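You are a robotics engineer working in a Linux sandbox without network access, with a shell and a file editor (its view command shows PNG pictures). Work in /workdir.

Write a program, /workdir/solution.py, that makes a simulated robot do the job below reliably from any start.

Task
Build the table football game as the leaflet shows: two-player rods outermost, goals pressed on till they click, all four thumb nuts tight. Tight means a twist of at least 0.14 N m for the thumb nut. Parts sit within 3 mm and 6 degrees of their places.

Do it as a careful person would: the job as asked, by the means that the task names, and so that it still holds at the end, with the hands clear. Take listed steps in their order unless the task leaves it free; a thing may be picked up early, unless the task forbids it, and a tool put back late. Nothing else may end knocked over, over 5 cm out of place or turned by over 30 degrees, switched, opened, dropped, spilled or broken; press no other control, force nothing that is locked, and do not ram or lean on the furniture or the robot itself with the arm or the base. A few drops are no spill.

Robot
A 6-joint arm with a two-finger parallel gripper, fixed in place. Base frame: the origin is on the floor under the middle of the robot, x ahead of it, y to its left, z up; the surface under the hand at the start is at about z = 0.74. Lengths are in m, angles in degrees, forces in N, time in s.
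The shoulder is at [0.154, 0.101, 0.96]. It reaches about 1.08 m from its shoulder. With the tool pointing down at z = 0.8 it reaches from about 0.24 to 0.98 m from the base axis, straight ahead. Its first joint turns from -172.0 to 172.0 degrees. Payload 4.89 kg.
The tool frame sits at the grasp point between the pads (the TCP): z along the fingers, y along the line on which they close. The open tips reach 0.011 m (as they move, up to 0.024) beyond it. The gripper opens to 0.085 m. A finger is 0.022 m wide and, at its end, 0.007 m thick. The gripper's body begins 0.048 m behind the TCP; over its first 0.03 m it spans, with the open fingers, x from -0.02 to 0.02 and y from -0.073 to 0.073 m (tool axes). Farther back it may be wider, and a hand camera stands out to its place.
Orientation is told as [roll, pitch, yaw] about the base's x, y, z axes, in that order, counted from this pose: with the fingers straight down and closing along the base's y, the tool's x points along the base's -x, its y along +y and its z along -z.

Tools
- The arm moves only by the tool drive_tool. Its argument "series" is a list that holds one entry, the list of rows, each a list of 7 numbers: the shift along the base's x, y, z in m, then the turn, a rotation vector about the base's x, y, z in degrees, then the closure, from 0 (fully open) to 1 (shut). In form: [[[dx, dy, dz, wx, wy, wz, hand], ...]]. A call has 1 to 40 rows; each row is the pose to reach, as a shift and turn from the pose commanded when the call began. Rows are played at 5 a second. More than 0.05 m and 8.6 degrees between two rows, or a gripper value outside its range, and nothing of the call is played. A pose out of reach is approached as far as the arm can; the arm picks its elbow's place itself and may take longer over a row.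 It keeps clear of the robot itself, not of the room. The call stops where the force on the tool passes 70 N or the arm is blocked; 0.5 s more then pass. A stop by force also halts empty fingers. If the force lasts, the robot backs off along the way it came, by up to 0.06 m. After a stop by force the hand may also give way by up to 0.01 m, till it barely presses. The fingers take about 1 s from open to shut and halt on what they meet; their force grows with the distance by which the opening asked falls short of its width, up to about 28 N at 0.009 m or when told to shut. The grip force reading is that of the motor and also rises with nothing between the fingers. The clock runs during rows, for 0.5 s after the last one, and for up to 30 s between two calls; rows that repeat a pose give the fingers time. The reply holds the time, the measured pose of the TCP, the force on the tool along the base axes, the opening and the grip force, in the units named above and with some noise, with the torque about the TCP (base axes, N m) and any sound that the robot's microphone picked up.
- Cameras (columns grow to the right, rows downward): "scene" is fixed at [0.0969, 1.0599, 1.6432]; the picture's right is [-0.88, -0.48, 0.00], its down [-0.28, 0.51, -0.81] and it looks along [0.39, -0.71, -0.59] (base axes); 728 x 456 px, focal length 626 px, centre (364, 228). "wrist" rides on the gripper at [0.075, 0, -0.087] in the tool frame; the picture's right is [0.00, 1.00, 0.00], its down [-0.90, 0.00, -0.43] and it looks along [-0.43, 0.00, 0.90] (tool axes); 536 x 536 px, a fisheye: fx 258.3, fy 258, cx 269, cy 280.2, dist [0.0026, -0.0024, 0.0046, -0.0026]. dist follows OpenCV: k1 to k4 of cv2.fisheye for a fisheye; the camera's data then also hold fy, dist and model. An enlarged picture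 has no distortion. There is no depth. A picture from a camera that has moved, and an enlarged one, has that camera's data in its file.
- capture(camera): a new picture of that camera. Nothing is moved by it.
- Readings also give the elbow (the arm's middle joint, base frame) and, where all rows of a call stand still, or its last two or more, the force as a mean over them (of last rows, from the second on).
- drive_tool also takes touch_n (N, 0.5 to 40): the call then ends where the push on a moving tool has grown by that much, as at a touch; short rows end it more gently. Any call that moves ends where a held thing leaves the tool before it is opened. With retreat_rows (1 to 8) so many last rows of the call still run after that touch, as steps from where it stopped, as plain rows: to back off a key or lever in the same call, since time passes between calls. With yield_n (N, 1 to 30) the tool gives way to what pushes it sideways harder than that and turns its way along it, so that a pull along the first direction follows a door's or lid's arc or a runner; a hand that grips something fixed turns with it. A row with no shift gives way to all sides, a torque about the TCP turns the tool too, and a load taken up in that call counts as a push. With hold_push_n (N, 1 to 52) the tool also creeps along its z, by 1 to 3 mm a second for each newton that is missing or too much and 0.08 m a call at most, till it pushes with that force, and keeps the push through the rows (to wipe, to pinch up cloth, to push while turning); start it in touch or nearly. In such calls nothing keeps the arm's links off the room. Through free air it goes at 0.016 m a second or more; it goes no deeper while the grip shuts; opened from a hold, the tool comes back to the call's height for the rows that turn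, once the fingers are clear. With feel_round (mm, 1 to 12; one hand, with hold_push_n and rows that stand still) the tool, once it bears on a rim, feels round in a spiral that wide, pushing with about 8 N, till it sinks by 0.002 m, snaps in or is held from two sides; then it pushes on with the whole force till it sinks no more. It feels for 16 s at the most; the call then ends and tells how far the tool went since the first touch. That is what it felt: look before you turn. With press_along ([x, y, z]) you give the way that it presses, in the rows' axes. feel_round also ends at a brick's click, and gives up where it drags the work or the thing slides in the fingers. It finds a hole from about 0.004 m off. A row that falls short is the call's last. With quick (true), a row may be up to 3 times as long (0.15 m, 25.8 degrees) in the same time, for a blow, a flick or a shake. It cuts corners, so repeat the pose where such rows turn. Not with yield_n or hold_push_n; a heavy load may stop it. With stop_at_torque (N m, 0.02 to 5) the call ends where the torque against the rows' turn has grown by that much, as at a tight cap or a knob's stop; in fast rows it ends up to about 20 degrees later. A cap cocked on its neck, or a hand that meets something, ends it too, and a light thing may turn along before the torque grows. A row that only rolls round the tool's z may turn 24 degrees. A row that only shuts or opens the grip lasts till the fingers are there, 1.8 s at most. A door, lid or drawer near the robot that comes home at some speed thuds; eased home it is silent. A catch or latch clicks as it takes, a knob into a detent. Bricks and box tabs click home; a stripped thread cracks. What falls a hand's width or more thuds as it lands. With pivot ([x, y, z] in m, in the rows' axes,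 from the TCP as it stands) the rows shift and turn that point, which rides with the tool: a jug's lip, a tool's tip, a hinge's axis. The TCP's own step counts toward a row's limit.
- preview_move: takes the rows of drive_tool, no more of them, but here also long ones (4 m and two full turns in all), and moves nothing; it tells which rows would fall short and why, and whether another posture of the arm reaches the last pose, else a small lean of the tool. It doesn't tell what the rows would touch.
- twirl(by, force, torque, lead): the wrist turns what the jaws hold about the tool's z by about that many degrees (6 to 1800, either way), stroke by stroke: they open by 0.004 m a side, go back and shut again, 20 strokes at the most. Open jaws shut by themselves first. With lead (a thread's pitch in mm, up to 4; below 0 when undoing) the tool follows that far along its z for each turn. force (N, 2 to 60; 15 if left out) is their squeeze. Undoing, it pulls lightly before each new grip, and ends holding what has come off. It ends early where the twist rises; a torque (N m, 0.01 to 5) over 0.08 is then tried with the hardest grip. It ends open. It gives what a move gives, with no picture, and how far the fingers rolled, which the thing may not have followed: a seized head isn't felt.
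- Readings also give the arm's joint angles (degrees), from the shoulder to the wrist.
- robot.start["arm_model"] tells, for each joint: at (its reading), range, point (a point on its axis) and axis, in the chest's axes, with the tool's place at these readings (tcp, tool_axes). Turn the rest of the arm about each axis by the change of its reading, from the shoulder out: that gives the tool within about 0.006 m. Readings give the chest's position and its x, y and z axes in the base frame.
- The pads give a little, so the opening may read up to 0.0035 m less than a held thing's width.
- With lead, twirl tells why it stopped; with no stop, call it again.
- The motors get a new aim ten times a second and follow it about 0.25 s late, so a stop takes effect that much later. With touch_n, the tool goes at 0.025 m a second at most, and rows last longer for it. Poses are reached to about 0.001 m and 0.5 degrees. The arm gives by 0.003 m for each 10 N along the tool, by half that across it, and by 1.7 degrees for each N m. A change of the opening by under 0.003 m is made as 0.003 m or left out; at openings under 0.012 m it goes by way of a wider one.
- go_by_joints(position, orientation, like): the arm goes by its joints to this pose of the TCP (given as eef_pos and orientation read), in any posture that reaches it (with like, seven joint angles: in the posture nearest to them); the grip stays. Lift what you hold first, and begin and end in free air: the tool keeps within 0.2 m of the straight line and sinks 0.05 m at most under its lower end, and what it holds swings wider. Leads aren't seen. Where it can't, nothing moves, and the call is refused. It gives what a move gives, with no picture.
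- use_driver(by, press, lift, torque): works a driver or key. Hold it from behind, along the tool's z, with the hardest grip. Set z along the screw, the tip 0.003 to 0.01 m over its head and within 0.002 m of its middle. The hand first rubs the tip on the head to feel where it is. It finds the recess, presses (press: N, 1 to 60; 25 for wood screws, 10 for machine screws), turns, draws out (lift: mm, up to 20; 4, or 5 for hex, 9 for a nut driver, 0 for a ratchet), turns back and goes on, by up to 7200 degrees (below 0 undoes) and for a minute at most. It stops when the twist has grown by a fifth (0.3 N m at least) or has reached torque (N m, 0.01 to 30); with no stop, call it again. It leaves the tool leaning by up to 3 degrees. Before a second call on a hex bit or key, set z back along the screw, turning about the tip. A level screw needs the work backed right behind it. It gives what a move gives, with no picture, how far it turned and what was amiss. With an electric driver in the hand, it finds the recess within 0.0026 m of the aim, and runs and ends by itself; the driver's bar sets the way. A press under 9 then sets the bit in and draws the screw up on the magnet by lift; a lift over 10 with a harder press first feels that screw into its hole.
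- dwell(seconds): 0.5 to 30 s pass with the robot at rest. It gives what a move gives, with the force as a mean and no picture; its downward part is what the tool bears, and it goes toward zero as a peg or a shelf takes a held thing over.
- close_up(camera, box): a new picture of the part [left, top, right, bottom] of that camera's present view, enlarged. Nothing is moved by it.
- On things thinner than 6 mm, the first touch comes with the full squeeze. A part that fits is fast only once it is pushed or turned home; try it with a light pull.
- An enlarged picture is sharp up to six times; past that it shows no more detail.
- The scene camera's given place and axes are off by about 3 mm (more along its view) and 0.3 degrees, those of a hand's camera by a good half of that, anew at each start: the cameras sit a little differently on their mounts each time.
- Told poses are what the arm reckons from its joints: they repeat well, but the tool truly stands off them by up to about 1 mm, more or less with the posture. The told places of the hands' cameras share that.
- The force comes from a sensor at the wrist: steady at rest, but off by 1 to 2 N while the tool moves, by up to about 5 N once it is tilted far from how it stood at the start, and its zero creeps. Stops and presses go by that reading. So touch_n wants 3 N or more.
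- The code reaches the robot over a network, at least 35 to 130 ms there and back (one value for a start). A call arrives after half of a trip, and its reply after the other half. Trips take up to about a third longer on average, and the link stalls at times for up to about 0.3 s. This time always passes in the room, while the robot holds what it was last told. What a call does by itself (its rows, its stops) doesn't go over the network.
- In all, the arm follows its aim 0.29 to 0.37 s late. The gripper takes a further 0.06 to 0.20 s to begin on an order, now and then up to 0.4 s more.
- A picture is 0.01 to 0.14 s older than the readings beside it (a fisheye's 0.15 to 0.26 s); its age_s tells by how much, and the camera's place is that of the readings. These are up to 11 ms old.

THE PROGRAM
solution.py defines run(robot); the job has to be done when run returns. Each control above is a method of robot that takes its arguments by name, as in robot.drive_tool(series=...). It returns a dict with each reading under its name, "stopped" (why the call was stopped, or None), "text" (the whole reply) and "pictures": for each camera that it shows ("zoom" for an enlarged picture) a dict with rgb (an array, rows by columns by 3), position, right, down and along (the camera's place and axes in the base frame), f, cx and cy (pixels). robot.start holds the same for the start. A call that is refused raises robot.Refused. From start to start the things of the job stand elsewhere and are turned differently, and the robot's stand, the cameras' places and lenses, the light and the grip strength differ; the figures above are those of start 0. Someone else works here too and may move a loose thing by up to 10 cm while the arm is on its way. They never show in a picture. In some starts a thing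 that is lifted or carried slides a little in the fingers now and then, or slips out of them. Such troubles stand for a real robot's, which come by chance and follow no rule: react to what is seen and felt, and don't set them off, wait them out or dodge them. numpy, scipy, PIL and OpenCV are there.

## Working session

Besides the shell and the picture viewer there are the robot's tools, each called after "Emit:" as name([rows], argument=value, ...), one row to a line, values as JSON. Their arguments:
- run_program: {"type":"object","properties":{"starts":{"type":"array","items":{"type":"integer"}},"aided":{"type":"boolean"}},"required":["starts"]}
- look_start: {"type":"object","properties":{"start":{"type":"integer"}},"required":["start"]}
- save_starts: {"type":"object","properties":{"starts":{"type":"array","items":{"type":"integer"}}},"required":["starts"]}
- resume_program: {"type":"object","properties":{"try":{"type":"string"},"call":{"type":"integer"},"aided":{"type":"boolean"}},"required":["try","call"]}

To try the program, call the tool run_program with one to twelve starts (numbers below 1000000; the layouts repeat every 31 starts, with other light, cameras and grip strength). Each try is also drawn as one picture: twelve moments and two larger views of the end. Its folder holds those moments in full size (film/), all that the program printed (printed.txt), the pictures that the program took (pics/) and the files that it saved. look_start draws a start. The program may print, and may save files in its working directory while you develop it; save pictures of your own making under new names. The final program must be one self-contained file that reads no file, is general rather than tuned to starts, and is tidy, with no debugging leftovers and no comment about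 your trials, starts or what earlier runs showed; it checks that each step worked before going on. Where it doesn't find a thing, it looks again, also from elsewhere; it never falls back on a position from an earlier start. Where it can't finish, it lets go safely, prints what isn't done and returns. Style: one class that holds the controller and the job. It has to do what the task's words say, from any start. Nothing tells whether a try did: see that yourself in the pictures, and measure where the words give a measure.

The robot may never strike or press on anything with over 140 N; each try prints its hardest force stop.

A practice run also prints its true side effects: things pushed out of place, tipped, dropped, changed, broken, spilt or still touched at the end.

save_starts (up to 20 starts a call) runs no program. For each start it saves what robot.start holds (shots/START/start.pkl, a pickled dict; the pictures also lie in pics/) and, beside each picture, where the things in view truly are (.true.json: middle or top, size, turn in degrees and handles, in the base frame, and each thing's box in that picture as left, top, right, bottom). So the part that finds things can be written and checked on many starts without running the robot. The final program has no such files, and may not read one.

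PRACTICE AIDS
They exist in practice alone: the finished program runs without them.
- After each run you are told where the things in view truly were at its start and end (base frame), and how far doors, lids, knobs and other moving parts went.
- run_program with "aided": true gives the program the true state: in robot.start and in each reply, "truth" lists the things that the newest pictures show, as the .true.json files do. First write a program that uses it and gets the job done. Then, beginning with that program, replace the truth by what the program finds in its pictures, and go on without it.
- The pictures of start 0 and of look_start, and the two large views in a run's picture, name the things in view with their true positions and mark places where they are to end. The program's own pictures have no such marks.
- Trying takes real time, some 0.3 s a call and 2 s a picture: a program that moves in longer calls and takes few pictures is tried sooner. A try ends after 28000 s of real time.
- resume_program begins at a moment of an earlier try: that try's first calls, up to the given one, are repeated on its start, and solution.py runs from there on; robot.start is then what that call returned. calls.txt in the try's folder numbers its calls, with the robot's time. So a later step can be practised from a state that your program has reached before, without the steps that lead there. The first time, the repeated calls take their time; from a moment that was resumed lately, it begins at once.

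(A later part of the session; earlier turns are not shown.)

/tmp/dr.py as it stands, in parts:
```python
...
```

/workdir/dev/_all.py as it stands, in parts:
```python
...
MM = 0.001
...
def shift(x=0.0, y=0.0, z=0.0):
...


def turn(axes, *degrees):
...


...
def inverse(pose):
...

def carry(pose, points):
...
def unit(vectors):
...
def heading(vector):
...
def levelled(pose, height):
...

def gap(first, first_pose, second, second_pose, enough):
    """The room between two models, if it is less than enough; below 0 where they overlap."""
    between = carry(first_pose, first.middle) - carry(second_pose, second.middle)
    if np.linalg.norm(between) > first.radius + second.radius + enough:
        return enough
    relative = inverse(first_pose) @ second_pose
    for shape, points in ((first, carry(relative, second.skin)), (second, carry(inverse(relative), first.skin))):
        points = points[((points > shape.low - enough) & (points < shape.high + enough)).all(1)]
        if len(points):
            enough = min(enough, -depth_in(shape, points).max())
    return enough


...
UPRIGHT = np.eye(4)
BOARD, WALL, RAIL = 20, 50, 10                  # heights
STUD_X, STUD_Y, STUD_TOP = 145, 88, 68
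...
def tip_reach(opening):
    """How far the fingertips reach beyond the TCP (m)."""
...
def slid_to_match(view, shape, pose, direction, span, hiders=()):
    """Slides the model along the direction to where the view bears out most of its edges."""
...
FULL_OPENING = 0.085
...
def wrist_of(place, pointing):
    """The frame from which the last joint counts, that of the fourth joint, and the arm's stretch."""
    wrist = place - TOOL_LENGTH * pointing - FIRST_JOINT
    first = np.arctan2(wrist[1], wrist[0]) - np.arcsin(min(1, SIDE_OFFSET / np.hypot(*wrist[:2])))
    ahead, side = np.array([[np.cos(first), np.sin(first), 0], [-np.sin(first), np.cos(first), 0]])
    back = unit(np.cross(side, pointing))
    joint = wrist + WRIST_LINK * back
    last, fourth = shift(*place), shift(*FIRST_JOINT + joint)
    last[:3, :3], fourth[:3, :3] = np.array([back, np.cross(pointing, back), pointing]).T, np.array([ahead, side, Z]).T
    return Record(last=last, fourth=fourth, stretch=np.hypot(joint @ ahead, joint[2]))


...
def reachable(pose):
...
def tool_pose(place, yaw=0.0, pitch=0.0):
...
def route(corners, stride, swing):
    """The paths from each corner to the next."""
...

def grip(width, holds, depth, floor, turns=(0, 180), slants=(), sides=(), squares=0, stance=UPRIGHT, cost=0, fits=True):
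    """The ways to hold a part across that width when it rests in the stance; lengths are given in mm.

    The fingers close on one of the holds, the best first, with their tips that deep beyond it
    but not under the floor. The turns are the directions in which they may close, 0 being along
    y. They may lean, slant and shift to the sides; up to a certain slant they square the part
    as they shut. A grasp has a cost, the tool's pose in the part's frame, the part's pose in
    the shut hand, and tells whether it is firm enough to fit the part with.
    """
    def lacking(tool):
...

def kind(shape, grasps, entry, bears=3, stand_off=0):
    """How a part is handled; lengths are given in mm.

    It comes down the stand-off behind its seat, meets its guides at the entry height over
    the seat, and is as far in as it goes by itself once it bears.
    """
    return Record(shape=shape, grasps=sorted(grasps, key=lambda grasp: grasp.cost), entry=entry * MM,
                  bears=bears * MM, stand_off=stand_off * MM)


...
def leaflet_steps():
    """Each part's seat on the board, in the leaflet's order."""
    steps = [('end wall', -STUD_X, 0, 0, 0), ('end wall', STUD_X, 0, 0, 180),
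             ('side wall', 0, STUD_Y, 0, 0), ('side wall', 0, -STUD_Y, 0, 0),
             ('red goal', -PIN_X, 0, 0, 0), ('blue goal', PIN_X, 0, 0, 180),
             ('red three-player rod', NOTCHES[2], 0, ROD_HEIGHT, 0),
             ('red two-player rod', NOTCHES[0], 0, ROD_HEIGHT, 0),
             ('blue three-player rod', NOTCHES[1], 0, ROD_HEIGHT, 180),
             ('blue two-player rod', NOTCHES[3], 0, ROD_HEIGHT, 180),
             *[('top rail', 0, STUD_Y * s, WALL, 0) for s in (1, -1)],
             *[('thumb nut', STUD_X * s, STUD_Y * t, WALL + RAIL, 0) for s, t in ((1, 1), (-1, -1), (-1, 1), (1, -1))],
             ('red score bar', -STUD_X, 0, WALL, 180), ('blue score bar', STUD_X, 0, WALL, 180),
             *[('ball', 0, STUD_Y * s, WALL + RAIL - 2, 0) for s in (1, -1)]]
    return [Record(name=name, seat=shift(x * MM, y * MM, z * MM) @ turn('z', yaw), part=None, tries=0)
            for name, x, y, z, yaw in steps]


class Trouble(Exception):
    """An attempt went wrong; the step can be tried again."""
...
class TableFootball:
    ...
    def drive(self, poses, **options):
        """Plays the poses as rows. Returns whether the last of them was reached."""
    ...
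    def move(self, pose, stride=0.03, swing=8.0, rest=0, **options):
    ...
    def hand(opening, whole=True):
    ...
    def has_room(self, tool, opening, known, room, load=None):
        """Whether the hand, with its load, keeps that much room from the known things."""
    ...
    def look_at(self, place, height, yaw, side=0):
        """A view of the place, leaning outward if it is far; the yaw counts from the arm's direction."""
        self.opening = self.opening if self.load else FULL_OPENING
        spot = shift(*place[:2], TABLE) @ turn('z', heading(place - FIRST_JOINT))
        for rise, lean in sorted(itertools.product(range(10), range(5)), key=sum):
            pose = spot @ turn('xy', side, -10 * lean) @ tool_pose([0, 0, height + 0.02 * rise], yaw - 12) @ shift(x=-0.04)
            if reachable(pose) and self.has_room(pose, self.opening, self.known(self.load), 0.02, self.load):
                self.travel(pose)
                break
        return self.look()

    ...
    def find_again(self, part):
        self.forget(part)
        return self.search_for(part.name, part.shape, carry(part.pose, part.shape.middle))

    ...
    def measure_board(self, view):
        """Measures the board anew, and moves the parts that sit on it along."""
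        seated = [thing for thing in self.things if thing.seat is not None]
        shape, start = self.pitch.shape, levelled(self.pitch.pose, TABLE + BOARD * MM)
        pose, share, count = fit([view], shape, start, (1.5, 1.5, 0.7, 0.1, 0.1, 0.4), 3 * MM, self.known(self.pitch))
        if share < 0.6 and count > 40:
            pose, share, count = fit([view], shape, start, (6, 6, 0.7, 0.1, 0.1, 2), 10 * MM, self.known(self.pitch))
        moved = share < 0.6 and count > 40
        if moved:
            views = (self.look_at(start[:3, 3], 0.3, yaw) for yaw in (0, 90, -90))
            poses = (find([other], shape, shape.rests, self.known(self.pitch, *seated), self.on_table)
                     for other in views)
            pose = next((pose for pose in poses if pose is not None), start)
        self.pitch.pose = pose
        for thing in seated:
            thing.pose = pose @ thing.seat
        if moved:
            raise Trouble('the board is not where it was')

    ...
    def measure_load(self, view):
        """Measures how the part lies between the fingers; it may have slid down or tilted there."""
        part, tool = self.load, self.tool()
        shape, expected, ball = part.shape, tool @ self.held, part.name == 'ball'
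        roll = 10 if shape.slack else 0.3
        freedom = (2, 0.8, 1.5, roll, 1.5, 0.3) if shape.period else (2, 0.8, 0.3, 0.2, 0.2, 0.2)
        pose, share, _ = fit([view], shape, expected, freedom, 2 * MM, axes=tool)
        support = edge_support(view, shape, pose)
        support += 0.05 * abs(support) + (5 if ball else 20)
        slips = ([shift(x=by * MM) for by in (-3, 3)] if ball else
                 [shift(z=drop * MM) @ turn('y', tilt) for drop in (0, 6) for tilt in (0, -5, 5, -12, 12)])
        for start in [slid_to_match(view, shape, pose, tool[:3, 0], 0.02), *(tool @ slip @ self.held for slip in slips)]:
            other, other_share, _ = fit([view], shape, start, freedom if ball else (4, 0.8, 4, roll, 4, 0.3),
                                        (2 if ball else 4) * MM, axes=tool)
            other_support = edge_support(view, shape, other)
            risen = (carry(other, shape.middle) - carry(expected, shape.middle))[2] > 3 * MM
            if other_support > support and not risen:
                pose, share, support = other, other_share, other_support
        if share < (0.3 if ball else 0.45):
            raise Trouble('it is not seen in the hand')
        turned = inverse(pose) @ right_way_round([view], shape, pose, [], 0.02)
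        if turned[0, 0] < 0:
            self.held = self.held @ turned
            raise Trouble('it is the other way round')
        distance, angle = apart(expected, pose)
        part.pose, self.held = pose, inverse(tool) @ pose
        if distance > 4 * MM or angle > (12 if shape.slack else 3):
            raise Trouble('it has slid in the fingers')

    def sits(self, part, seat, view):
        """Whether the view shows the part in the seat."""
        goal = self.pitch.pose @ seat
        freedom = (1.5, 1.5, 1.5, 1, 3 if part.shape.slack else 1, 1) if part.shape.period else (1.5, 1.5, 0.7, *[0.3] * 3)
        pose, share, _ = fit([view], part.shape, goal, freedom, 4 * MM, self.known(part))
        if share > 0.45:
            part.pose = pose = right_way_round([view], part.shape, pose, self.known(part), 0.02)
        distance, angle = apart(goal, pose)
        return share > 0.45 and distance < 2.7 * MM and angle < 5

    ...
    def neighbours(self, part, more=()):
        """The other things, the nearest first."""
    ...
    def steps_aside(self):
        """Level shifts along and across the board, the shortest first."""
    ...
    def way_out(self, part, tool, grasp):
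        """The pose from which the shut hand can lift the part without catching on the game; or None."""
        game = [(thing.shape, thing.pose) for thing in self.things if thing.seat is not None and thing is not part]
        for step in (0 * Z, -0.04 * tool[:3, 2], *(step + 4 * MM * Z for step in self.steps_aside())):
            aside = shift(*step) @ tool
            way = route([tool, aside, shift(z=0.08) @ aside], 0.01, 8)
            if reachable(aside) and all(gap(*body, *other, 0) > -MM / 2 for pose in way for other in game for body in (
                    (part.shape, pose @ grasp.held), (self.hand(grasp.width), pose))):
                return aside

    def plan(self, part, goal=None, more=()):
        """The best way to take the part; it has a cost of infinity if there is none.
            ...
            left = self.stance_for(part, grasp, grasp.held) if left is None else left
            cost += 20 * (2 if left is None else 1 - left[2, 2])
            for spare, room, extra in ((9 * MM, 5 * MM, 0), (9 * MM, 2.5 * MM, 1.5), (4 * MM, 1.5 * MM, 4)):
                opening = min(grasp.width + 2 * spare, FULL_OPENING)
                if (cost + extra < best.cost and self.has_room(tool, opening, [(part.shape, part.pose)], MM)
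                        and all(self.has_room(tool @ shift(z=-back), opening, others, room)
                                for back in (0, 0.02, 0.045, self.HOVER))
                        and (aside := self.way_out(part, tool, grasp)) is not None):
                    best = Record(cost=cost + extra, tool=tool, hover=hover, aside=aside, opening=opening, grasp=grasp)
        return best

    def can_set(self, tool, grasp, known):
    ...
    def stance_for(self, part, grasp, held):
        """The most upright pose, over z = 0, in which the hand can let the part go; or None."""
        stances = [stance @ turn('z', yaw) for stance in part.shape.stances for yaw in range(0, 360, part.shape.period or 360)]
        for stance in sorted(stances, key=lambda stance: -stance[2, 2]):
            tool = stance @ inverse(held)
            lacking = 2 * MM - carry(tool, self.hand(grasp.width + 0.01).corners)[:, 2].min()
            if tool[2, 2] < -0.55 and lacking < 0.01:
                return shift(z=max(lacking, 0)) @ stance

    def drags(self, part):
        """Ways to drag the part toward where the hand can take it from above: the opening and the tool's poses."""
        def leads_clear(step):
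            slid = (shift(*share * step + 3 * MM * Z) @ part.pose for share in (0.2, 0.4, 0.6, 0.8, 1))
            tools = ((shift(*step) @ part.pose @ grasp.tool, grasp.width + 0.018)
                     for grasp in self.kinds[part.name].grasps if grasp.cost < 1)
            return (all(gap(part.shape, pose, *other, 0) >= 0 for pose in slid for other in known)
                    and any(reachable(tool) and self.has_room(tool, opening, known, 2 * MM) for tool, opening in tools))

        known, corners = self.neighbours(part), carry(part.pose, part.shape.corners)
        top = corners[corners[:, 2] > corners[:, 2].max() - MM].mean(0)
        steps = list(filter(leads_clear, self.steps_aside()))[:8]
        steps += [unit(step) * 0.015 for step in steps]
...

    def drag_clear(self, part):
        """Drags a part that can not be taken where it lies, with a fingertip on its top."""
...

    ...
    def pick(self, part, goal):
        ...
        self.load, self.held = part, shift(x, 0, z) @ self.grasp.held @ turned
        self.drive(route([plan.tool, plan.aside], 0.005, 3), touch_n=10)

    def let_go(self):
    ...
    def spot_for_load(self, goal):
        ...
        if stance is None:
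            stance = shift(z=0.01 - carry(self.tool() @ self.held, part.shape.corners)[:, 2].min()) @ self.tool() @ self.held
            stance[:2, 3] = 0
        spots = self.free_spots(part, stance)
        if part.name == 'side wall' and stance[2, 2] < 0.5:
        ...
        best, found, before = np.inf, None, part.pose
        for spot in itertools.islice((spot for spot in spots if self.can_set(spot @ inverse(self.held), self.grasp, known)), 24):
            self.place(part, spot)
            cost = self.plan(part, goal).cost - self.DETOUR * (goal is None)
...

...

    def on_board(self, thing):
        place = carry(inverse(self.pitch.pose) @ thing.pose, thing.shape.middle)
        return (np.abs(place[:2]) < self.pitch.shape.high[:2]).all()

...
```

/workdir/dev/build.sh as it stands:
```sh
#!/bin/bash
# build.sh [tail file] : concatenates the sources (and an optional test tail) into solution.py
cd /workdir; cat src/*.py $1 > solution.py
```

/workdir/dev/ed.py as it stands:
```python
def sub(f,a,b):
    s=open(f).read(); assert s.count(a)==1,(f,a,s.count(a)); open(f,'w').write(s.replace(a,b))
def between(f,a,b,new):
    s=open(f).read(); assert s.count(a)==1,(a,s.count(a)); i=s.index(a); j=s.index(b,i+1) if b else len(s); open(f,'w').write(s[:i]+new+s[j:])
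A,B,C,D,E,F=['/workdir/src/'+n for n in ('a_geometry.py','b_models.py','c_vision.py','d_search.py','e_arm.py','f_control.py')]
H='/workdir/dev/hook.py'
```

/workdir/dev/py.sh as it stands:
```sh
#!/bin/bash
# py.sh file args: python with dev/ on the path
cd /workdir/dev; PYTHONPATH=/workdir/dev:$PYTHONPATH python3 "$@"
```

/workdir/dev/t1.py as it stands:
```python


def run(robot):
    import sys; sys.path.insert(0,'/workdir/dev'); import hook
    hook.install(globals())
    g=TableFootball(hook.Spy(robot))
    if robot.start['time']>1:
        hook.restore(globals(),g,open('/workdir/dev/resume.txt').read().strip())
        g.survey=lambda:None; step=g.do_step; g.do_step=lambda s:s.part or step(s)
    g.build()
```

```bash
cd /workdir && cat > /tmp/e9.py <<'EOF'
from ed import *
sub(E,"""    last[:3, :3], fourth[:3, :3] = np.array([back, np.cross(pointing, back), pointing]).T, np.array([ahead, side, Z]).T
""","""    last[:3, :3] = np.array([back, np.cross(pointing, back), pointing]).T
    fourth[:3, :3] = np.array([ahead, side, Z]).T
""")
sub(E,"squares=0, stance=UPRIGHT","squares=0,\n         stance=UPRIGHT")
sub(E,"""             *[('thumb nut', STUD_X * s, STUD_Y * t, WALL + RAIL, 0) for s, t in""","""             *[('thumb nut', STUD_X * s, STUD_Y * t, WALL + RAIL, 0)
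               for s, t in""")
sub(F,"""            pose = spot @ turn('xy', side, -10 * lean) @ tool_pose([0, 0, height + 0.02 * rise], yaw - 12) @ shift(x=-0.04)
""","""            pose = tool_pose([0, 0, height + 0.02 * rise], yaw - 12) @ shift(x=-0.04)
            pose = spot @ turn('xy', side, -10 * lean) @ pose
""")
sub(F,"""        for start in [slid_to_match(view, shape, pose, tool[:3, 0], 0.02), *(tool @ slip @ self.held for slip in slips)]:
""","""        starts = [slid_to_match(view, shape, pose, tool[:3, 0], 0.02)] + [tool @ slip @ self.held for slip in slips]
        for start in starts:
""")
sub(F,"""        freedom = (1.5, 1.5, 1.5, 1, 3 if part.shape.slack else 1, 1) if part.shape.period else (1.5, 1.5, 0.7, *[0.3] * 3)
""","""        roll = 3 if part.shape.slack else 1
        freedom = (1.5, 1.5, 1.5, 1, roll, 1) if part.shape.period else (1.5, 1.5, 0.7, 0.3, 0.3, 0.3)
""")
between(F,"        game = [(thing.shape, thing.pose) for thing in self.things if thing.seat","                return aside",'''        game = [(thing.shape, thing.pose) for thing in self.seated()]
        bodies = (part.shape, grasp.held), (self.hand(grasp.width), UPRIGHT)
        for step in (0 * Z, -0.04 * tool[:3, 2], *(step + 4 * MM * Z for step in self.steps_aside())):
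            aside = shift(*step) @ tool
            way = route([tool, aside, shift(z=0.08) @ aside], 0.01, 8)
            if reachable(aside) and all(gap(shape, pose @ place, *other, 0) > -MM / 2
                                        for pose in way for other in game for shape, place in bodies):
''')
sub(F,"""        seated = [thing for thing in self.things if thing.seat is not None]
        shape, start = self.pitch.shape, levelled(""","""        seated, shape = self.seated(), self.pitch.shape
        start = levelled(""")
sub(F,"""    def on_board(self, thing):""","""    def seated(self):
        return [thing for thing in self.things if thing.seat is not None]

    def on_board(self, thing):""")
sub(F,"hover=hover, aside=aside, opening=opening, grasp=grasp)","hover=hover, aside=aside,\n                                  opening=opening, grasp=grasp)")
sub(F,"""        stances = [stance @ turn('z', yaw) for stance in part.shape.stances for yaw in range(0, 360, part.shape.period or 360)]
""","""        yaws = range(0, 360, part.shape.period or 360)
        stances = [stance @ turn('z', yaw) for stance in part.shape.stances for yaw in yaws]
""")
between(F,"    def drags(self","    def drag_clear(",'''    def leads_clear(self, part, step, known):
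        """Whether the part can slide by the step to a place where the hand can take it from above."""
        slid = [shift(*share * step + 3 * MM * Z) @ part.pose for share in (0.2, 0.4, 0.6, 0.8, 1)]
        tools = [(shift(*step) @ part.pose @ grasp.tool, grasp.width + 0.018)
                 for grasp in self.kinds[part.name].grasps if grasp.cost < 1]
        return (all(gap(part.shape, pose, *other, 0) >= 0 for pose in slid for other in known)
                and any(reachable(tool) and self.has_room(tool, opening, known, 2 * MM) for tool, opening in tools))

    def drags(self, part):
        """Ways to drag the part clear: the opening, and the tool's poses from coming to leaving."""
        known, corners = self.neighbours(part), carry(part.pose, part.shape.corners)
        top = corners[corners[:, 2] > corners[:, 2].max() - MM].mean(0)
        steps = [step for step in self.steps_aside() if self.leads_clear(part, step, known)][:8]
        steps += [unit(step) * 0.015 for step in steps]
        for opening, press in fingertip_presses():
            tool = shift(*top) @ turn('z', heading(self.pitch.pose[:, 0])) @ press
            if reachable(tool) and self.has_room(tool, opening, known, 2 * MM):
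                for step, back in itertools.product(steps, (0.07 * Z, -0.07 * tool[:3, 2])):
                    way = [shift(*move) @ tool for move in (back, 0 * Z, step, step + back)]
                    if all(map(reachable, way)) and all(self.has_room(pose, opening, known, 2 * MM)
                                                        for pose in route(way, 0.015, 8)):
                        yield opening, way

''')
sub(E,"def kind(shape, grasps",'''def fingertip_presses():
    """Openings and poses of the tool that set a fingertip on a small top at the origin, the plainest first."""
    postures = sorted(itertools.product(range(-40, 41, 10), range(-5, 40, 5), (0, 4, 7)),
                      key=lambda posture: np.abs(posture) @ (1, 1, 2))
    for (lean, slant, inset), yaw, opening in itertools.product(postures, range(0, 360, 30), (0, FULL_OPENING)):
        across = -opening / 2 - 0.0035 if opening else 0.007 * np.sign(slant)
        tip = shift(-0.011 * np.sign(lean), across, tip_reach(opening))
        yield opening, tool_pose(0 * Z, yaw, lean) @ shift(y=inset * MM) @ turn('x', slant) @ inverse(tip)


def kind(shape, grasps''')
s=open(F).read()
s=s.replace("carry(part.pose, part.shape.middle)","middle_of(part)")
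open(F,'w').write(s)
sub(B,"def gap(first, first_pose" ,"def gap(first, first_pose") if False else None
sub(A,"def gap(first, first_pose","""def middle_of(thing):
    return carry(thing.pose, thing.shape.middle)


def gap(first, first_pose""")
sub(F,"carry(inverse(self.pitch.pose) @ thing.pose, thing.shape.middle)","carry(inverse(self.pitch.pose), middle_of(thing))")
sub(F,"""            stance = shift(z=0.01 - carry(self.tool() @ self.held, part.shape.corners)[:, 2].min()) @ self.tool() @ self.held
            stance[:2, 3] = 0
""","""            stance = self.tool() @ self.held
            stance = shift(*-stance[:2, 3], 0.01 - carry(stance, part.shape.corners)[:, 2].min()) @ stance
""")
sub(F,"""        for spot in itertools.islice((spot for spot in spots if self.can_set(spot @ inverse(self.held), self.grasp, known)), 24):
""","""        spots = (spot for spot in spots if self.can_set(spot @ inverse(self.held), self.grasp, known))
        for spot in itertools.islice(spots, 24):
""")
sub(F,"""        self.drive(route([plan.tool, plan.aside], 0.005, 3), touch_n=10)
""","""        if not self.drive(route([plan.tool, plan.aside], 0.005, 3), touch_n=10):
            self.misses.append(plan.tool)
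            self.move(plan.tool, 0.005)
            self.let_go()
            raise Trouble('it does not come free')
""")
EOF
dev/py.sh /tmp/e9.py; awk 'length>118{print FILENAME":"FNR": "$0}' src/*.py; dev/build.sh dev/t1.py;  (timeout 250 dev/py.sh /tmp/dr.py /workdir/runs/021_start32/state292.pkl 125,140 > /tmp/b1.txt 2>&1 & timeout 500 dev/py.sh mock.py $(cat /tmp/first.txt | tr ' ' '\n' | tail -6) 2>&1 | grep -v collides | cut -c1-260; wait; cat /tmp/b1.txt)
```

```text
Not done: []
../runs/019_start14/state18.pkl | 15s | 343 | calls | aside 0.54,-0.36 | red goal lean 8 | aside 0.51,0.60 | top rail lean 10 | top rail lean 30
Not done: []
../runs/019_start15/state18.pkl | 19s | 352 | calls | thumb nut lean 20 | aside 0.54,-0.45 | thumb nut lean 20 | aside 0.54,-0.45 | thumb nut lean 20 | aside 0.54,-0.45
Not done: []
../runs/019_start16/state18.pkl | 11s | 332 | calls | end wall lean 8 | red two-player rod lean 5
Not done: []
../runs/019_start17/state18.pkl | 14s | 347 | calls | aside 0.81,-0.30 | thumb nut lean 10 | aside 0.75,-0.42
Not done: []
../runs/019_start18/state18.pkl | 23s | 357 | calls | end wall lean 50 | aside 0.54,-0.27 | thumb nut lean 10 | aside 0.78,-0.36 | thumb nut lean 10 | aside 0.78,-0.36 | ball lean 10
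Not done: []
../runs/019_start9/state18.pkl | 17s | 350 | calls | end wall lean 22 | blue two-player rod lean 4 | thumb nut lean 20 | aside 0.48,-0.33 | thumb nut lean 40 | aside 0.48,-0.36
 125  c00 c24 o04 c34 o30 o20 o20 o30 c34 c00 25s
 140  o00 c00 o00 c34 o29 c00 o00 o30 c34 o00 20s
```

```bash
cd /workdir && ls && wc -l src/*.py solution.py && cat dev/build.sh && cat dev/t1.py && ls dev
```

```text
dev
pics
runs
shots
solution.py
src
start0
   192 src/a_geometry.py
   216 src/b_models.py
   174 src/c_vision.py
   238 src/d_search.py
   200 src/e_arm.py
   790 src/f_control.py
  1820 solution.py
  3630 total
#!/bin/bash
# build.sh [tail file] : concatenates the sources (and an optional test tail) into solution.py
cd /workdir; cat src/*.py $1 > solution.py


def run(robot):
    import sys; sys.path.insert(0,'/workdir/dev'); import hook
    hook.install(globals())
    g=TableFootball(hook.Spy(robot))
    if robot.start['time']>1:
        hook.restore(globals(),g,open('/workdir/dev/resume.txt').read().strip())
        g.survey=lambda:None; step=g.do_step; g.do_step=lambda s:s.part or step(s)
    g.build()
__pycache__
_all.py
a.png
a.txt
b.txt
band.py
build.sh
calbase.py
col.py
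col2.py
col3.py
dims.py
dims2.py
drops.txt
ed.py
ex.py
feas.py
flip.py
flip2.py
hook.py
inhand.py
lg.sh
lib.py
ln.sh
m.png
m1.png
m2.png
m3.png
m4.png
mock.py
mont.py
o_1.png
o_10.png
o_11.png
o_13.png
o_2.png
o_3.png
o_4.png
o_5.png
o_6.png
o_7.png
o_8.png
o_9.png
p2.py
p3.py
picks.py
props.py
py.sh
reachmap.py
resume.txt
rv.py
s1.py
s2.py
s3.py
sm.sh
sol_017.py
sol_018.py
sol_019.py
sol_021.py
src_019
src_021
st
sv.py
sv2.py
t1.py
t2.py
t3.py
t4.py
t_survey.py
tr.py
truth.py
vis.py
```

```bash
cd /workdir && cp -r src dev/src_025 && cat src/a_geometry.py src/b_models.py
```

```text
"""Builds the table football game of the leaflet.

Every part is known by a small solid model. The hand's camera finds a part by
its colour and outline and then fits the model's edges to the picture. A held
part and its seat are measured in the same way before they are put together.
Poses are 4 x 4 matrices; the models are written in mm, all else is in m.
"""
import functools
import itertools
import re
from types import SimpleNamespace as Record

import cv2
import numpy as np
from scipy.optimize import least_squares
from scipy.spatial import ConvexHull
from scipy.spatial.transform import Rotation

MM = 0.001
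X, Y, Z = np.eye(3)


# ------------------------------------------------------------------ poses

def shift(x=0.0, y=0.0, z=0.0):
    pose = np.eye(4)
    pose[:3, 3] = x, y, z
    return pose


def turn(axes, *degrees):
    pose = np.eye(4)
    pose[:3, :3] = Rotation.from_euler(axes, np.squeeze(degrees), degrees=True).as_matrix()
    return pose


def small_motion(step):
    """The pose given by a shift and a rotation vector (radians)."""
    pose = shift(*step[:3])
    pose[:3, :3] = Rotation.from_rotvec(step[3:]).as_matrix()
    return pose


def motion_of(pose):
    return np.r_[pose[:3, 3], Rotation.from_matrix(pose[:3, :3]).as_rotvec()]


def inverse(pose):
    result = np.eye(4)
    result[:3, :3] = pose[:3, :3].T
    result[:3, 3] = -pose[:3, :3].T @ pose[:3, 3]
    return result


def carry(pose, points):
    return np.asarray(points) @ pose[:3, :3].T + pose[:3, 3]


def unit(vectors):
    return vectors / np.maximum(np.linalg.norm(vectors, axis=-1, keepdims=True), 1e-12)


def heading(vector):
    return np.degrees(np.arctan2(vector[1], vector[0]))


def levelled(pose, height):
    return shift(*pose[:2, 3], height) @ turn('z', heading(pose[:, 0]))


def about(place, degrees):
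    """A turn about the upright through the place."""
    return shift(*place) @ turn('z', degrees) @ shift(*-place)


def apart(first, second):
    """Distance and angle (degrees) between two poses."""
    step = motion_of(inverse(first) @ second)
    return np.linalg.norm(step[:3]), np.degrees(np.linalg.norm(step[3:]))


# ----------------------------------------------------------------- models

def model(colour=None, period=360):
    """An empty model: convex solids, fixed edges and the outlines of round bodies.

    It looks the same when turned by the period (degrees) about its z; a twin looks
    nearly the same after half a turn, and one that repeats does so after a shift along
    its x. The slack is given if it can rest at any tilt. A shaded one stands out more by
    its hue than by its brightness.
    """
    return Record(colour=colour, period=period, twin=period == 360, repeats=False, slack=None, shaded=False,
                  yaws=range(0, max(period, 1), 10), solids=[], edges=[], rounds=[])


def add_solid(shape, corners, colour=None):
    corners = np.array(corners, float) * MM
    hull = ConvexHull(corners)
    skin = [np.linspace(start, end, int(np.linalg.norm(end - start) / (4 * MM)) + 2)
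            for face in corners[hull.simplices] for start, end in itertools.combinations(face, 2)]
    shape.solids.append(Record(corners=corners, planes=np.unique(hull.equations.round(7), axis=0),
                               skin=np.vstack(skin), colour=colour or shape.colour))


def add_edge(shape, start, end, line=False, seam=False):
    start, end = np.array(start, float), np.array(end, float)
    length = np.linalg.norm(end - start)
    for share in np.linspace(0, 1, max(1, int(length / 1.5)) + 2)[1:-1]:
        point = start + share * (end - start)
        shape.edges.append([*point * MM, *(end - start) / length, line, seam])


def add_circle(shape, middle, radius, axis=Z, line=False):
    first, second = np.roll(axis, 1), np.roll(axis, 2)
    for angle in np.linspace(0, 2 * np.pi, max(16, int(4 * radius)), endpoint=False):
        point = middle + radius * (np.cos(angle) * first + np.sin(angle) * second)
        along = np.cos(angle) * second - np.sin(angle) * first
        shape.edges.append([*point * MM, *along, line, False])


def add_box(shape, xs, ys, zs, colour=None, edges=True):
    corners = np.array(list(itertools.product(xs, ys, zs)), float)
    add_solid(shape, corners, colour)
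    for start, end in itertools.combinations(corners, 2):
        if edges and np.count_nonzero(start != end) == 1:
            add_edge(shape, start, end, seam=True)


def add_round(shape, origin, axis, profile, colour=None, rims=(), outline=True):
    """A convex body of revolution; the profile lists (place along the axis, radius)."""
    angles = np.linspace(0, 2 * np.pi, 12, endpoint=False)
    ring = np.outer(np.cos(angles), np.roll(axis, 1)) + np.outer(np.sin(angles), np.roll(axis, 2))
    add_solid(shape, np.vstack([origin + at * axis + r * ring for at, r in profile]), colour)
    for (at0, r0), (at1, r1) in zip(profile, profile[1:]) if outline else ():
        for share in np.linspace(0, 1, max(1, int(abs(at1 - at0) / 1.5)) + 2)[1:-1]:
            middle = origin + (at0 + share * (at1 - at0)) * axis
            shape.rounds.append([*middle * MM, *axis, (r0 + share * (r1 - r0)) * MM,
                                 (r1 - r0) / (at1 - at0)])
    for index in rims:
        add_circle(shape, origin + profile[index][0] * axis, profile[index][1], axis)


def depth_in(shape, points):
    """How deep the points lie in the model; outside, minus their rough distance to it."""
    heights = points @ shape.planes[..., :3].reshape(-1, 3).T + shape.planes[..., 3].ravel()
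    return -heights.reshape(len(points), *shape.planes.shape[:2]).max(2).min(1)


def middle_of(thing):
    return carry(thing.pose, thing.shape.middle)


def gap(first, first_pose, second, second_pose, enough):
    """The room between two models, if it is less than enough; below 0 where they overlap."""
    between = carry(first_pose, first.middle) - carry(second_pose, second.middle)
    if np.linalg.norm(between) > first.radius + second.radius + enough:
        return enough
    relative = inverse(first_pose) @ second_pose
    for shape, points in ((first, carry(relative, second.skin)), (second, carry(inverse(relative), first.skin))):
        points = points[((points > shape.low - enough) & (points < shape.high + enough)).all(1)]
        if len(points):
            enough = min(enough, -depth_in(shape, points).max())
    return enough


def finish(shape, rests=(), fallen=(), racked=None):
    """Packs the model into arrays and drops the seams between boxes that adjoin.

    The rests tell how it stands on the table and the fallen ones how it lies there;
    racked is its height in its rack.
    """
    most = max(len(solid.planes) for solid in shape.solids)
    shape.planes = np.array([np.resize(solid.planes, (most, 4)) for solid in shape.solids])
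    shape.corners = np.vstack([solid.corners for solid in shape.solids])
    shape.low, shape.high = shape.corners.min(0), shape.corners.max(0)
    shape.middle = (shape.low + shape.high) / 2
    coloured = np.vstack([solid.corners for solid in shape.solids if solid.colour == shape.colour])
    shape.heart = (coloured.min(0) + coloured.max(0)) / 2
    shape.radius = np.linalg.norm(shape.corners - shape.middle, axis=1).max()
    edges = np.array(shape.edges, float).reshape(-1, 8)
    first, second = np.roll(edges[:, 3:6], 1, 1), np.roll(edges[:, 3:6], 2, 1)
    filled = sum(depth_in(shape, edges[:, :3] + 0.2 * MM * (a * first + b * second)) > 0
                 for a in (-1, 1) for b in (-1, 1)) if len(edges) else np.zeros(0)
    shape.edges = edges[(edges[:, 7] == 0) | (filled % 2 == 1), :7]
    skin = np.vstack([solid.skin for solid in shape.solids])
    shape.skin = np.vstack([skin[np.unique(skin // (4 * MM), axis=0, return_index=True)[1]], shape.corners])
    shape.rounds = np.array(shape.rounds, float).reshape(-1, 8)
    shape.rests, shape.fallen = ([shift(z=-carry(rest, shape.corners)[:, 2].min()) @ rest for rest in group]
                                 for group in (rests, fallen))
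    shape.stances = shape.rests + shape.fallen
    shape.rests += [shift(z=racked * MM)] if racked else []
    return shape


UPRIGHT = np.eye(4)
BOARD, WALL, RAIL = 20, 50, 10                  # heights
STUD_X, STUD_Y, STUD_TOP = 145, 88, 68
PIN_X, PIN_Y, PIN_TOP = 173.6, 41, 6.4
NOTCHES, NOTCH_DEPTH = (-96, -32, 32, 96), 10
ROD_HEIGHT = WALL - NOTCH_DEPTH + 3


def pitch_model():
    """The board: x runs from the red end to the blue one, z = 0 is its top."""
    shape = model('green')
    add_box(shape, (-156, 156), (-102, 102), (-BOARD, 0), edges=False)
    add_circle(shape, -0.15 * Y, 23.4, line=True)
    lines = [((0, -78), (0, 78)), ((-129, 78.4), (129, 78.4)), ((-129, -78.7), (129, -78.7))]
    for s, colour in ((-1, 'red'), (1, 'blue')):
        add_box(shape, (156 * s, 195 * s), (-102, 102), (-BOARD, 0), colour, edges=False)
        add_box(shape, (99 * s, 129 * s), (-41, 41), (-1, 0), colour, edges=False)
        add_box(shape, (-195, 195), (101 * s, 102 * s), (-BOARD, 0), 'other', edges=False)
        add_box(shape, (194 * s, 195 * s), (-102, 102), (-BOARD, 0), 'other', edges=False)
        add_edge(shape, (156 * s, -102, 0), (156 * s, 102, 0))
        add_edge(shape, (195 * s, -102, 0), (195 * s, 102, 0))
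        add_edge(shape, (-195, 102 * s, 0), (195, 102 * s, 0))
        lines += [((129.6 * s, -78), (129.6 * s, 78)), ((98.9 * s, -41), (98.9 * s, 41)),
                  ((100 * s, 41.35), (128 * s, 41.35)), ((100 * s, -41.65), (128 * s, -41.65))]
        for t in (-1, 1):
            add_round(shape, np.array([STUD_X * s, STUD_Y * t, 0]), Z, [(0, 3), (STUD_TOP, 3)],
                      colour='other', outline=False)
    for start, end in lines:
        add_edge(shape, (*start, 0), (*end, 0), line=True)
    return finish(shape, [UPRIGHT])


def end_wall_model():
    """Along y, standing on z = 0; the grooves for the side walls face +x."""
    shape = model('black')
    add_box(shape, (-11, 11), (-30, 30), (32, WALL))
    for s in (-1, 1):
        add_box(shape, (-11, 11), (30 * s, 83.45 * s), (0, WALL))
        add_box(shape, (-11, 6), (83.45 * s, 92.55 * s), (0, WALL))
        add_box(shape, (-11, 11), (92.55 * s, 101.9 * s), (0, WALL))
        add_round(shape, 22 * s * Y, Z, [(WALL, 3), (WALL + 6, 3)], colour='other', rims=[1])
        for z in (0, WALL):
            add_circle(shape, np.array([0, STUD_Y * s, z]), 3.8)
    return finish(shape, [UPRIGHT], [turn('y', 90), turn('y', -90)])


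def side_wall_model():
    """Along x, standing on z = 0."""
    shape = model('white', 180)
    shape.repeats = True
    end, floor = 138.5, WALL - NOTCH_DEPTH
    cuts = [-end] + [notch + s * 3.7 for notch in NOTCHES for s in (-1, 1)] + [end]
    add_box(shape, (-end, end), (-4, 4), (0, floor), edges=False)
    outline = [(end - 3, 0), (3 - end, 0), (-end, 3)]
    for left, right in zip(cuts[::2], cuts[1::2]):
        add_box(shape, (left, right), (-4, 4), (floor - 1, WALL), edges=False)
        outline += ([(left, WALL)] if left == -end else
                    [(left, floor), (left, WALL - 2), (left + 2, WALL)])
        outline += ([(right, WALL), (right, 3)] if right == end else
                    [(right - 2, WALL), (right, WALL - 2), (right, floor)])
    for (x0, z0), (x1, z1) in zip(outline, outline[1:] + outline[:1]):
        add_edge(shape, (x0, -4, z0), (x0, 4, z0))
        for y in (-4, 4):
            add_edge(shape, (x0, y, z0), (x1, y, z1))
    return finish(shape, [], [UPRIGHT, turn('x', 90)], racked=8)


def rail_model():
    """Along x, lying on z = 0."""
    shape = model('brown', 180)
    shape.repeats = True
    add_box(shape, (-156, 156), (-11, 11), (0, RAIL))
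    for z in (0, RAIL):
        for x, radius in ((-STUD_X, 3.8), (0, 6), (STUD_X, 3.8)):
            add_circle(shape, np.array([x, 0, z]), radius)
    return finish(shape, [], [UPRIGHT, turn('x', 90)], racked=24)


def goal_model(colour):
    """Along y, standing on z = 0; its mouth faces +x."""
    shape = model(colour)
    add_box(shape, (-16, 16), (-30, 30), (31, 34))
    add_box(shape, (-16, -13), (-30, 30), (0, 31))
    for s in (-1, 1):
        add_box(shape, (-16, 16), (30 * s, 33 * s), (0, 34))
        add_box(shape, (-8, 8), (33 * s, 49 * s), (0, 4))
        for z in (0, 4):
            add_circle(shape, np.array([0, PIN_Y * s, z]), 2.85)
    return finish(shape, [UPRIGHT], [turn('y', 90), turn('y', -90), turn('y', 180)])


def score_bar_model(colour):
    """Along y, standing on z = 0; the beads are at +y."""
    shape = model(colour)
    add_box(shape, (-8, 8), (-42, 42), (0, 9))
    for s in (-1, 1):
        add_box(shape, (-5, 5), (38.5 * s, 42 * s), (9, 26))
        for z in (0, 9):
            add_circle(shape, np.array([0, 22 * s, z]), 3.55)
    add_round(shape, 20 * Z, Y, [(-38.5, 1.2), (2, 1.2)], colour='other')
    for k in range(5):
        add_round(shape, 20 * Z + (5.4 + 7.35 * k) * Y, Y, [(-3.3, 3.5), (-1.6, 5), (1.6, 5), (3.3, 3.5)])
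    return finish(shape, [UPRIGHT], [turn('y', 90), turn('y', -90)])


def rod_model(colour, players):
    """Along y, its handle at -y; the origin is on the axis, amid the players."""
    shape = model(colour)
    shape.slack, shape.twin = (5, 5, 5, 5, 10, 5), False
    origin = np.zeros(3)
    add_round(shape, origin, Y, [(-114, 3), (120, 3)], colour='other', rims=[1])
    add_round(shape, origin, Y, [(-168, 8.1), (-165, 8.5), (-146, 8.7), (-121, 7.2)], rims=[0])
    add_round(shape, origin, Y, [(-121, 7.2), (-114, 8.8)], rims=[1])
    for s in (-1, 1):
        add_round(shape, 63 * s * Y, Y, [(-3, 5.25), (3, 5.25)], colour='other', rims=[0, 1])
    for y in players:
        add_box(shape, (-3, 3), (y - 5.6, y + 5.6), (-36, -27))
        add_round(shape, y * Y, Z, [(-27, 3.1), (-4, 5.4), (5, 6.3), (9, 2.5)])
        add_round(shape, y * Y, Z, [(9, 2.5), (12, 4.35), (15.5, 4.35), (19.4, 1.5)])
    standing = turn('x', 12.8) if len(players) == 2 else UPRIGHT
    return finish(shape, [standing], [turn('y', 90), turn('y', -90)], racked=50)


def nut_model():
    shape = model('brass', 0)
    add_round(shape, np.zeros(3), Z, [(0, 10.05), (12, 10.05)], rims=[0, 1])
    for z in (0, 12):
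        add_circle(shape, z * Z, 4.25)
    return finish(shape, [UPRIGHT], [turn('x', 90)])


def ball_model():
    shape = model('white', 0)
    shape.shaded = True
    angles = np.radians(np.arange(-75, 76, 15))
    for axis in (X, Y):
        add_round(shape, 10 * Z, axis, list(zip(10.05 * np.sin(angles), 10.05 * np.cos(angles))))
    return finish(shape, [UPRIGHT])


def rod_rack_model():
    shape = model('wood', 180)
    add_box(shape, (-100, 100), (-84, 84), (0, 8))
    for s in (-1, 1):
        add_box(shape, (-100, 100), (84 * s, 92 * s), (0, 52))
    return finish(shape, [UPRIGHT])


def wall_rack_model():
    shape = model('wood', 180)
    add_box(shape, (-62, 62), (-104, 104), (0, 8))
    for s in (-1, 1):
        add_box(shape, (62 * s, 78 * s), (-104, 104), (0, 24))
    return finish(shape, [UPRIGHT])


def tray_model():
    shape = model('wood', 180)
    add_box(shape, (-18, 18), (-50, 50), (0, 12))
    return finish(shape, [UPRIGHT])


def peg_board_model():
    """A game that stands nearby, with room for its tall pegs on either half."""
    shape = model('wood', 180)
    add_box(shape, (-30, 30), (-113, 113), (0, 20))
    add_box(shape, (-14, 14), (-100, 100), (20, 175), 'other', edges=False)
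    return finish(shape, [UPRIGHT])


def leaflet_model():
    """It faces the robot and leans back toward +x."""
    shape = model('paper')
    shape.twin, shape.yaws = False, range(-20, 21, 5)
    slope = np.array([0.5, 0, 0.866])
    add_solid(shape, [at * slope + (x, y, 0) for at in (0, 70) for x in (0, 4) for y in (-208, 208)])
    add_solid(shape, [(x, y, z) for x, _, z in (0 * X, 302 * slope, 151 * X) for y in (-208, 208)], 'other')
    add_edge(shape, -208 * Y, 208 * Y)
    for y in (-208, 208):
        add_edge(shape, y * Y, y * Y + 302 * slope)
    return finish(shape, [UPRIGHT])


def tip_reach(opening):
    """How far the fingertips reach beyond the TCP (m)."""
    return np.sqrt(0.05715 ** 2 - (opening / 2 - 0.0054) ** 2) - 0.0329


@functools.cache
def wrist_model():
    """The fourth joint's housings, along y."""
    shape = model()
    add_round(shape, np.zeros(3), Y, [(-180, 50), (50, 50)], outline=False)
    return finish(shape)


@functools.cache
def hand_model(opening, whole=True):
    """The gripper in the tool's frame; if whole, with its camera and the wrist."""
    shape = model()
    gap, tip = opening / MM / 2, tip_reach(opening) / MM
    for s in (-1, 1):
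        add_box(shape, (-11, 11), (gap * s, (gap + 7.5) * s), (tip - 38, tip), edges=False)
        add_box(shape, (-8, 8), ((gap + 7) * s, (gap + 14) * s), (tip - 45, tip - 6), edges=False)
        links = [(13.5, gap + 1, tip - 42), (13.5, gap + 13, tip - 39), (13.5, gap + 30, tip - 45),
                 (18, 5, -80), (18, gap * 0.8 + 3, tip - 58), (10, 62 + gap / 4, -66), (10, 68, -95)]
        add_solid(shape, [(x * t, y * s, z) for x, y, z in links for t in (-1, 1)])
    add_solid(shape, [(x * t, y * s, z) for x, y, z in ((18, 22, -50), (18, 43, -80), (18, 43, -105))
                      for s in (-1, 1) for t in (-1, 1)])
    if whole:
        add_round(shape, np.zeros(3), Z, [(-290, 44), (-180, 44), (-102, 39)], outline=False)
        add_box(shape, (-58, -30), (-18, 18), (-126, -86), edges=False)
        add_box(shape, (30, 99), (-18, 18), (-130, -84), edges=False)
    return finish(shape)
```

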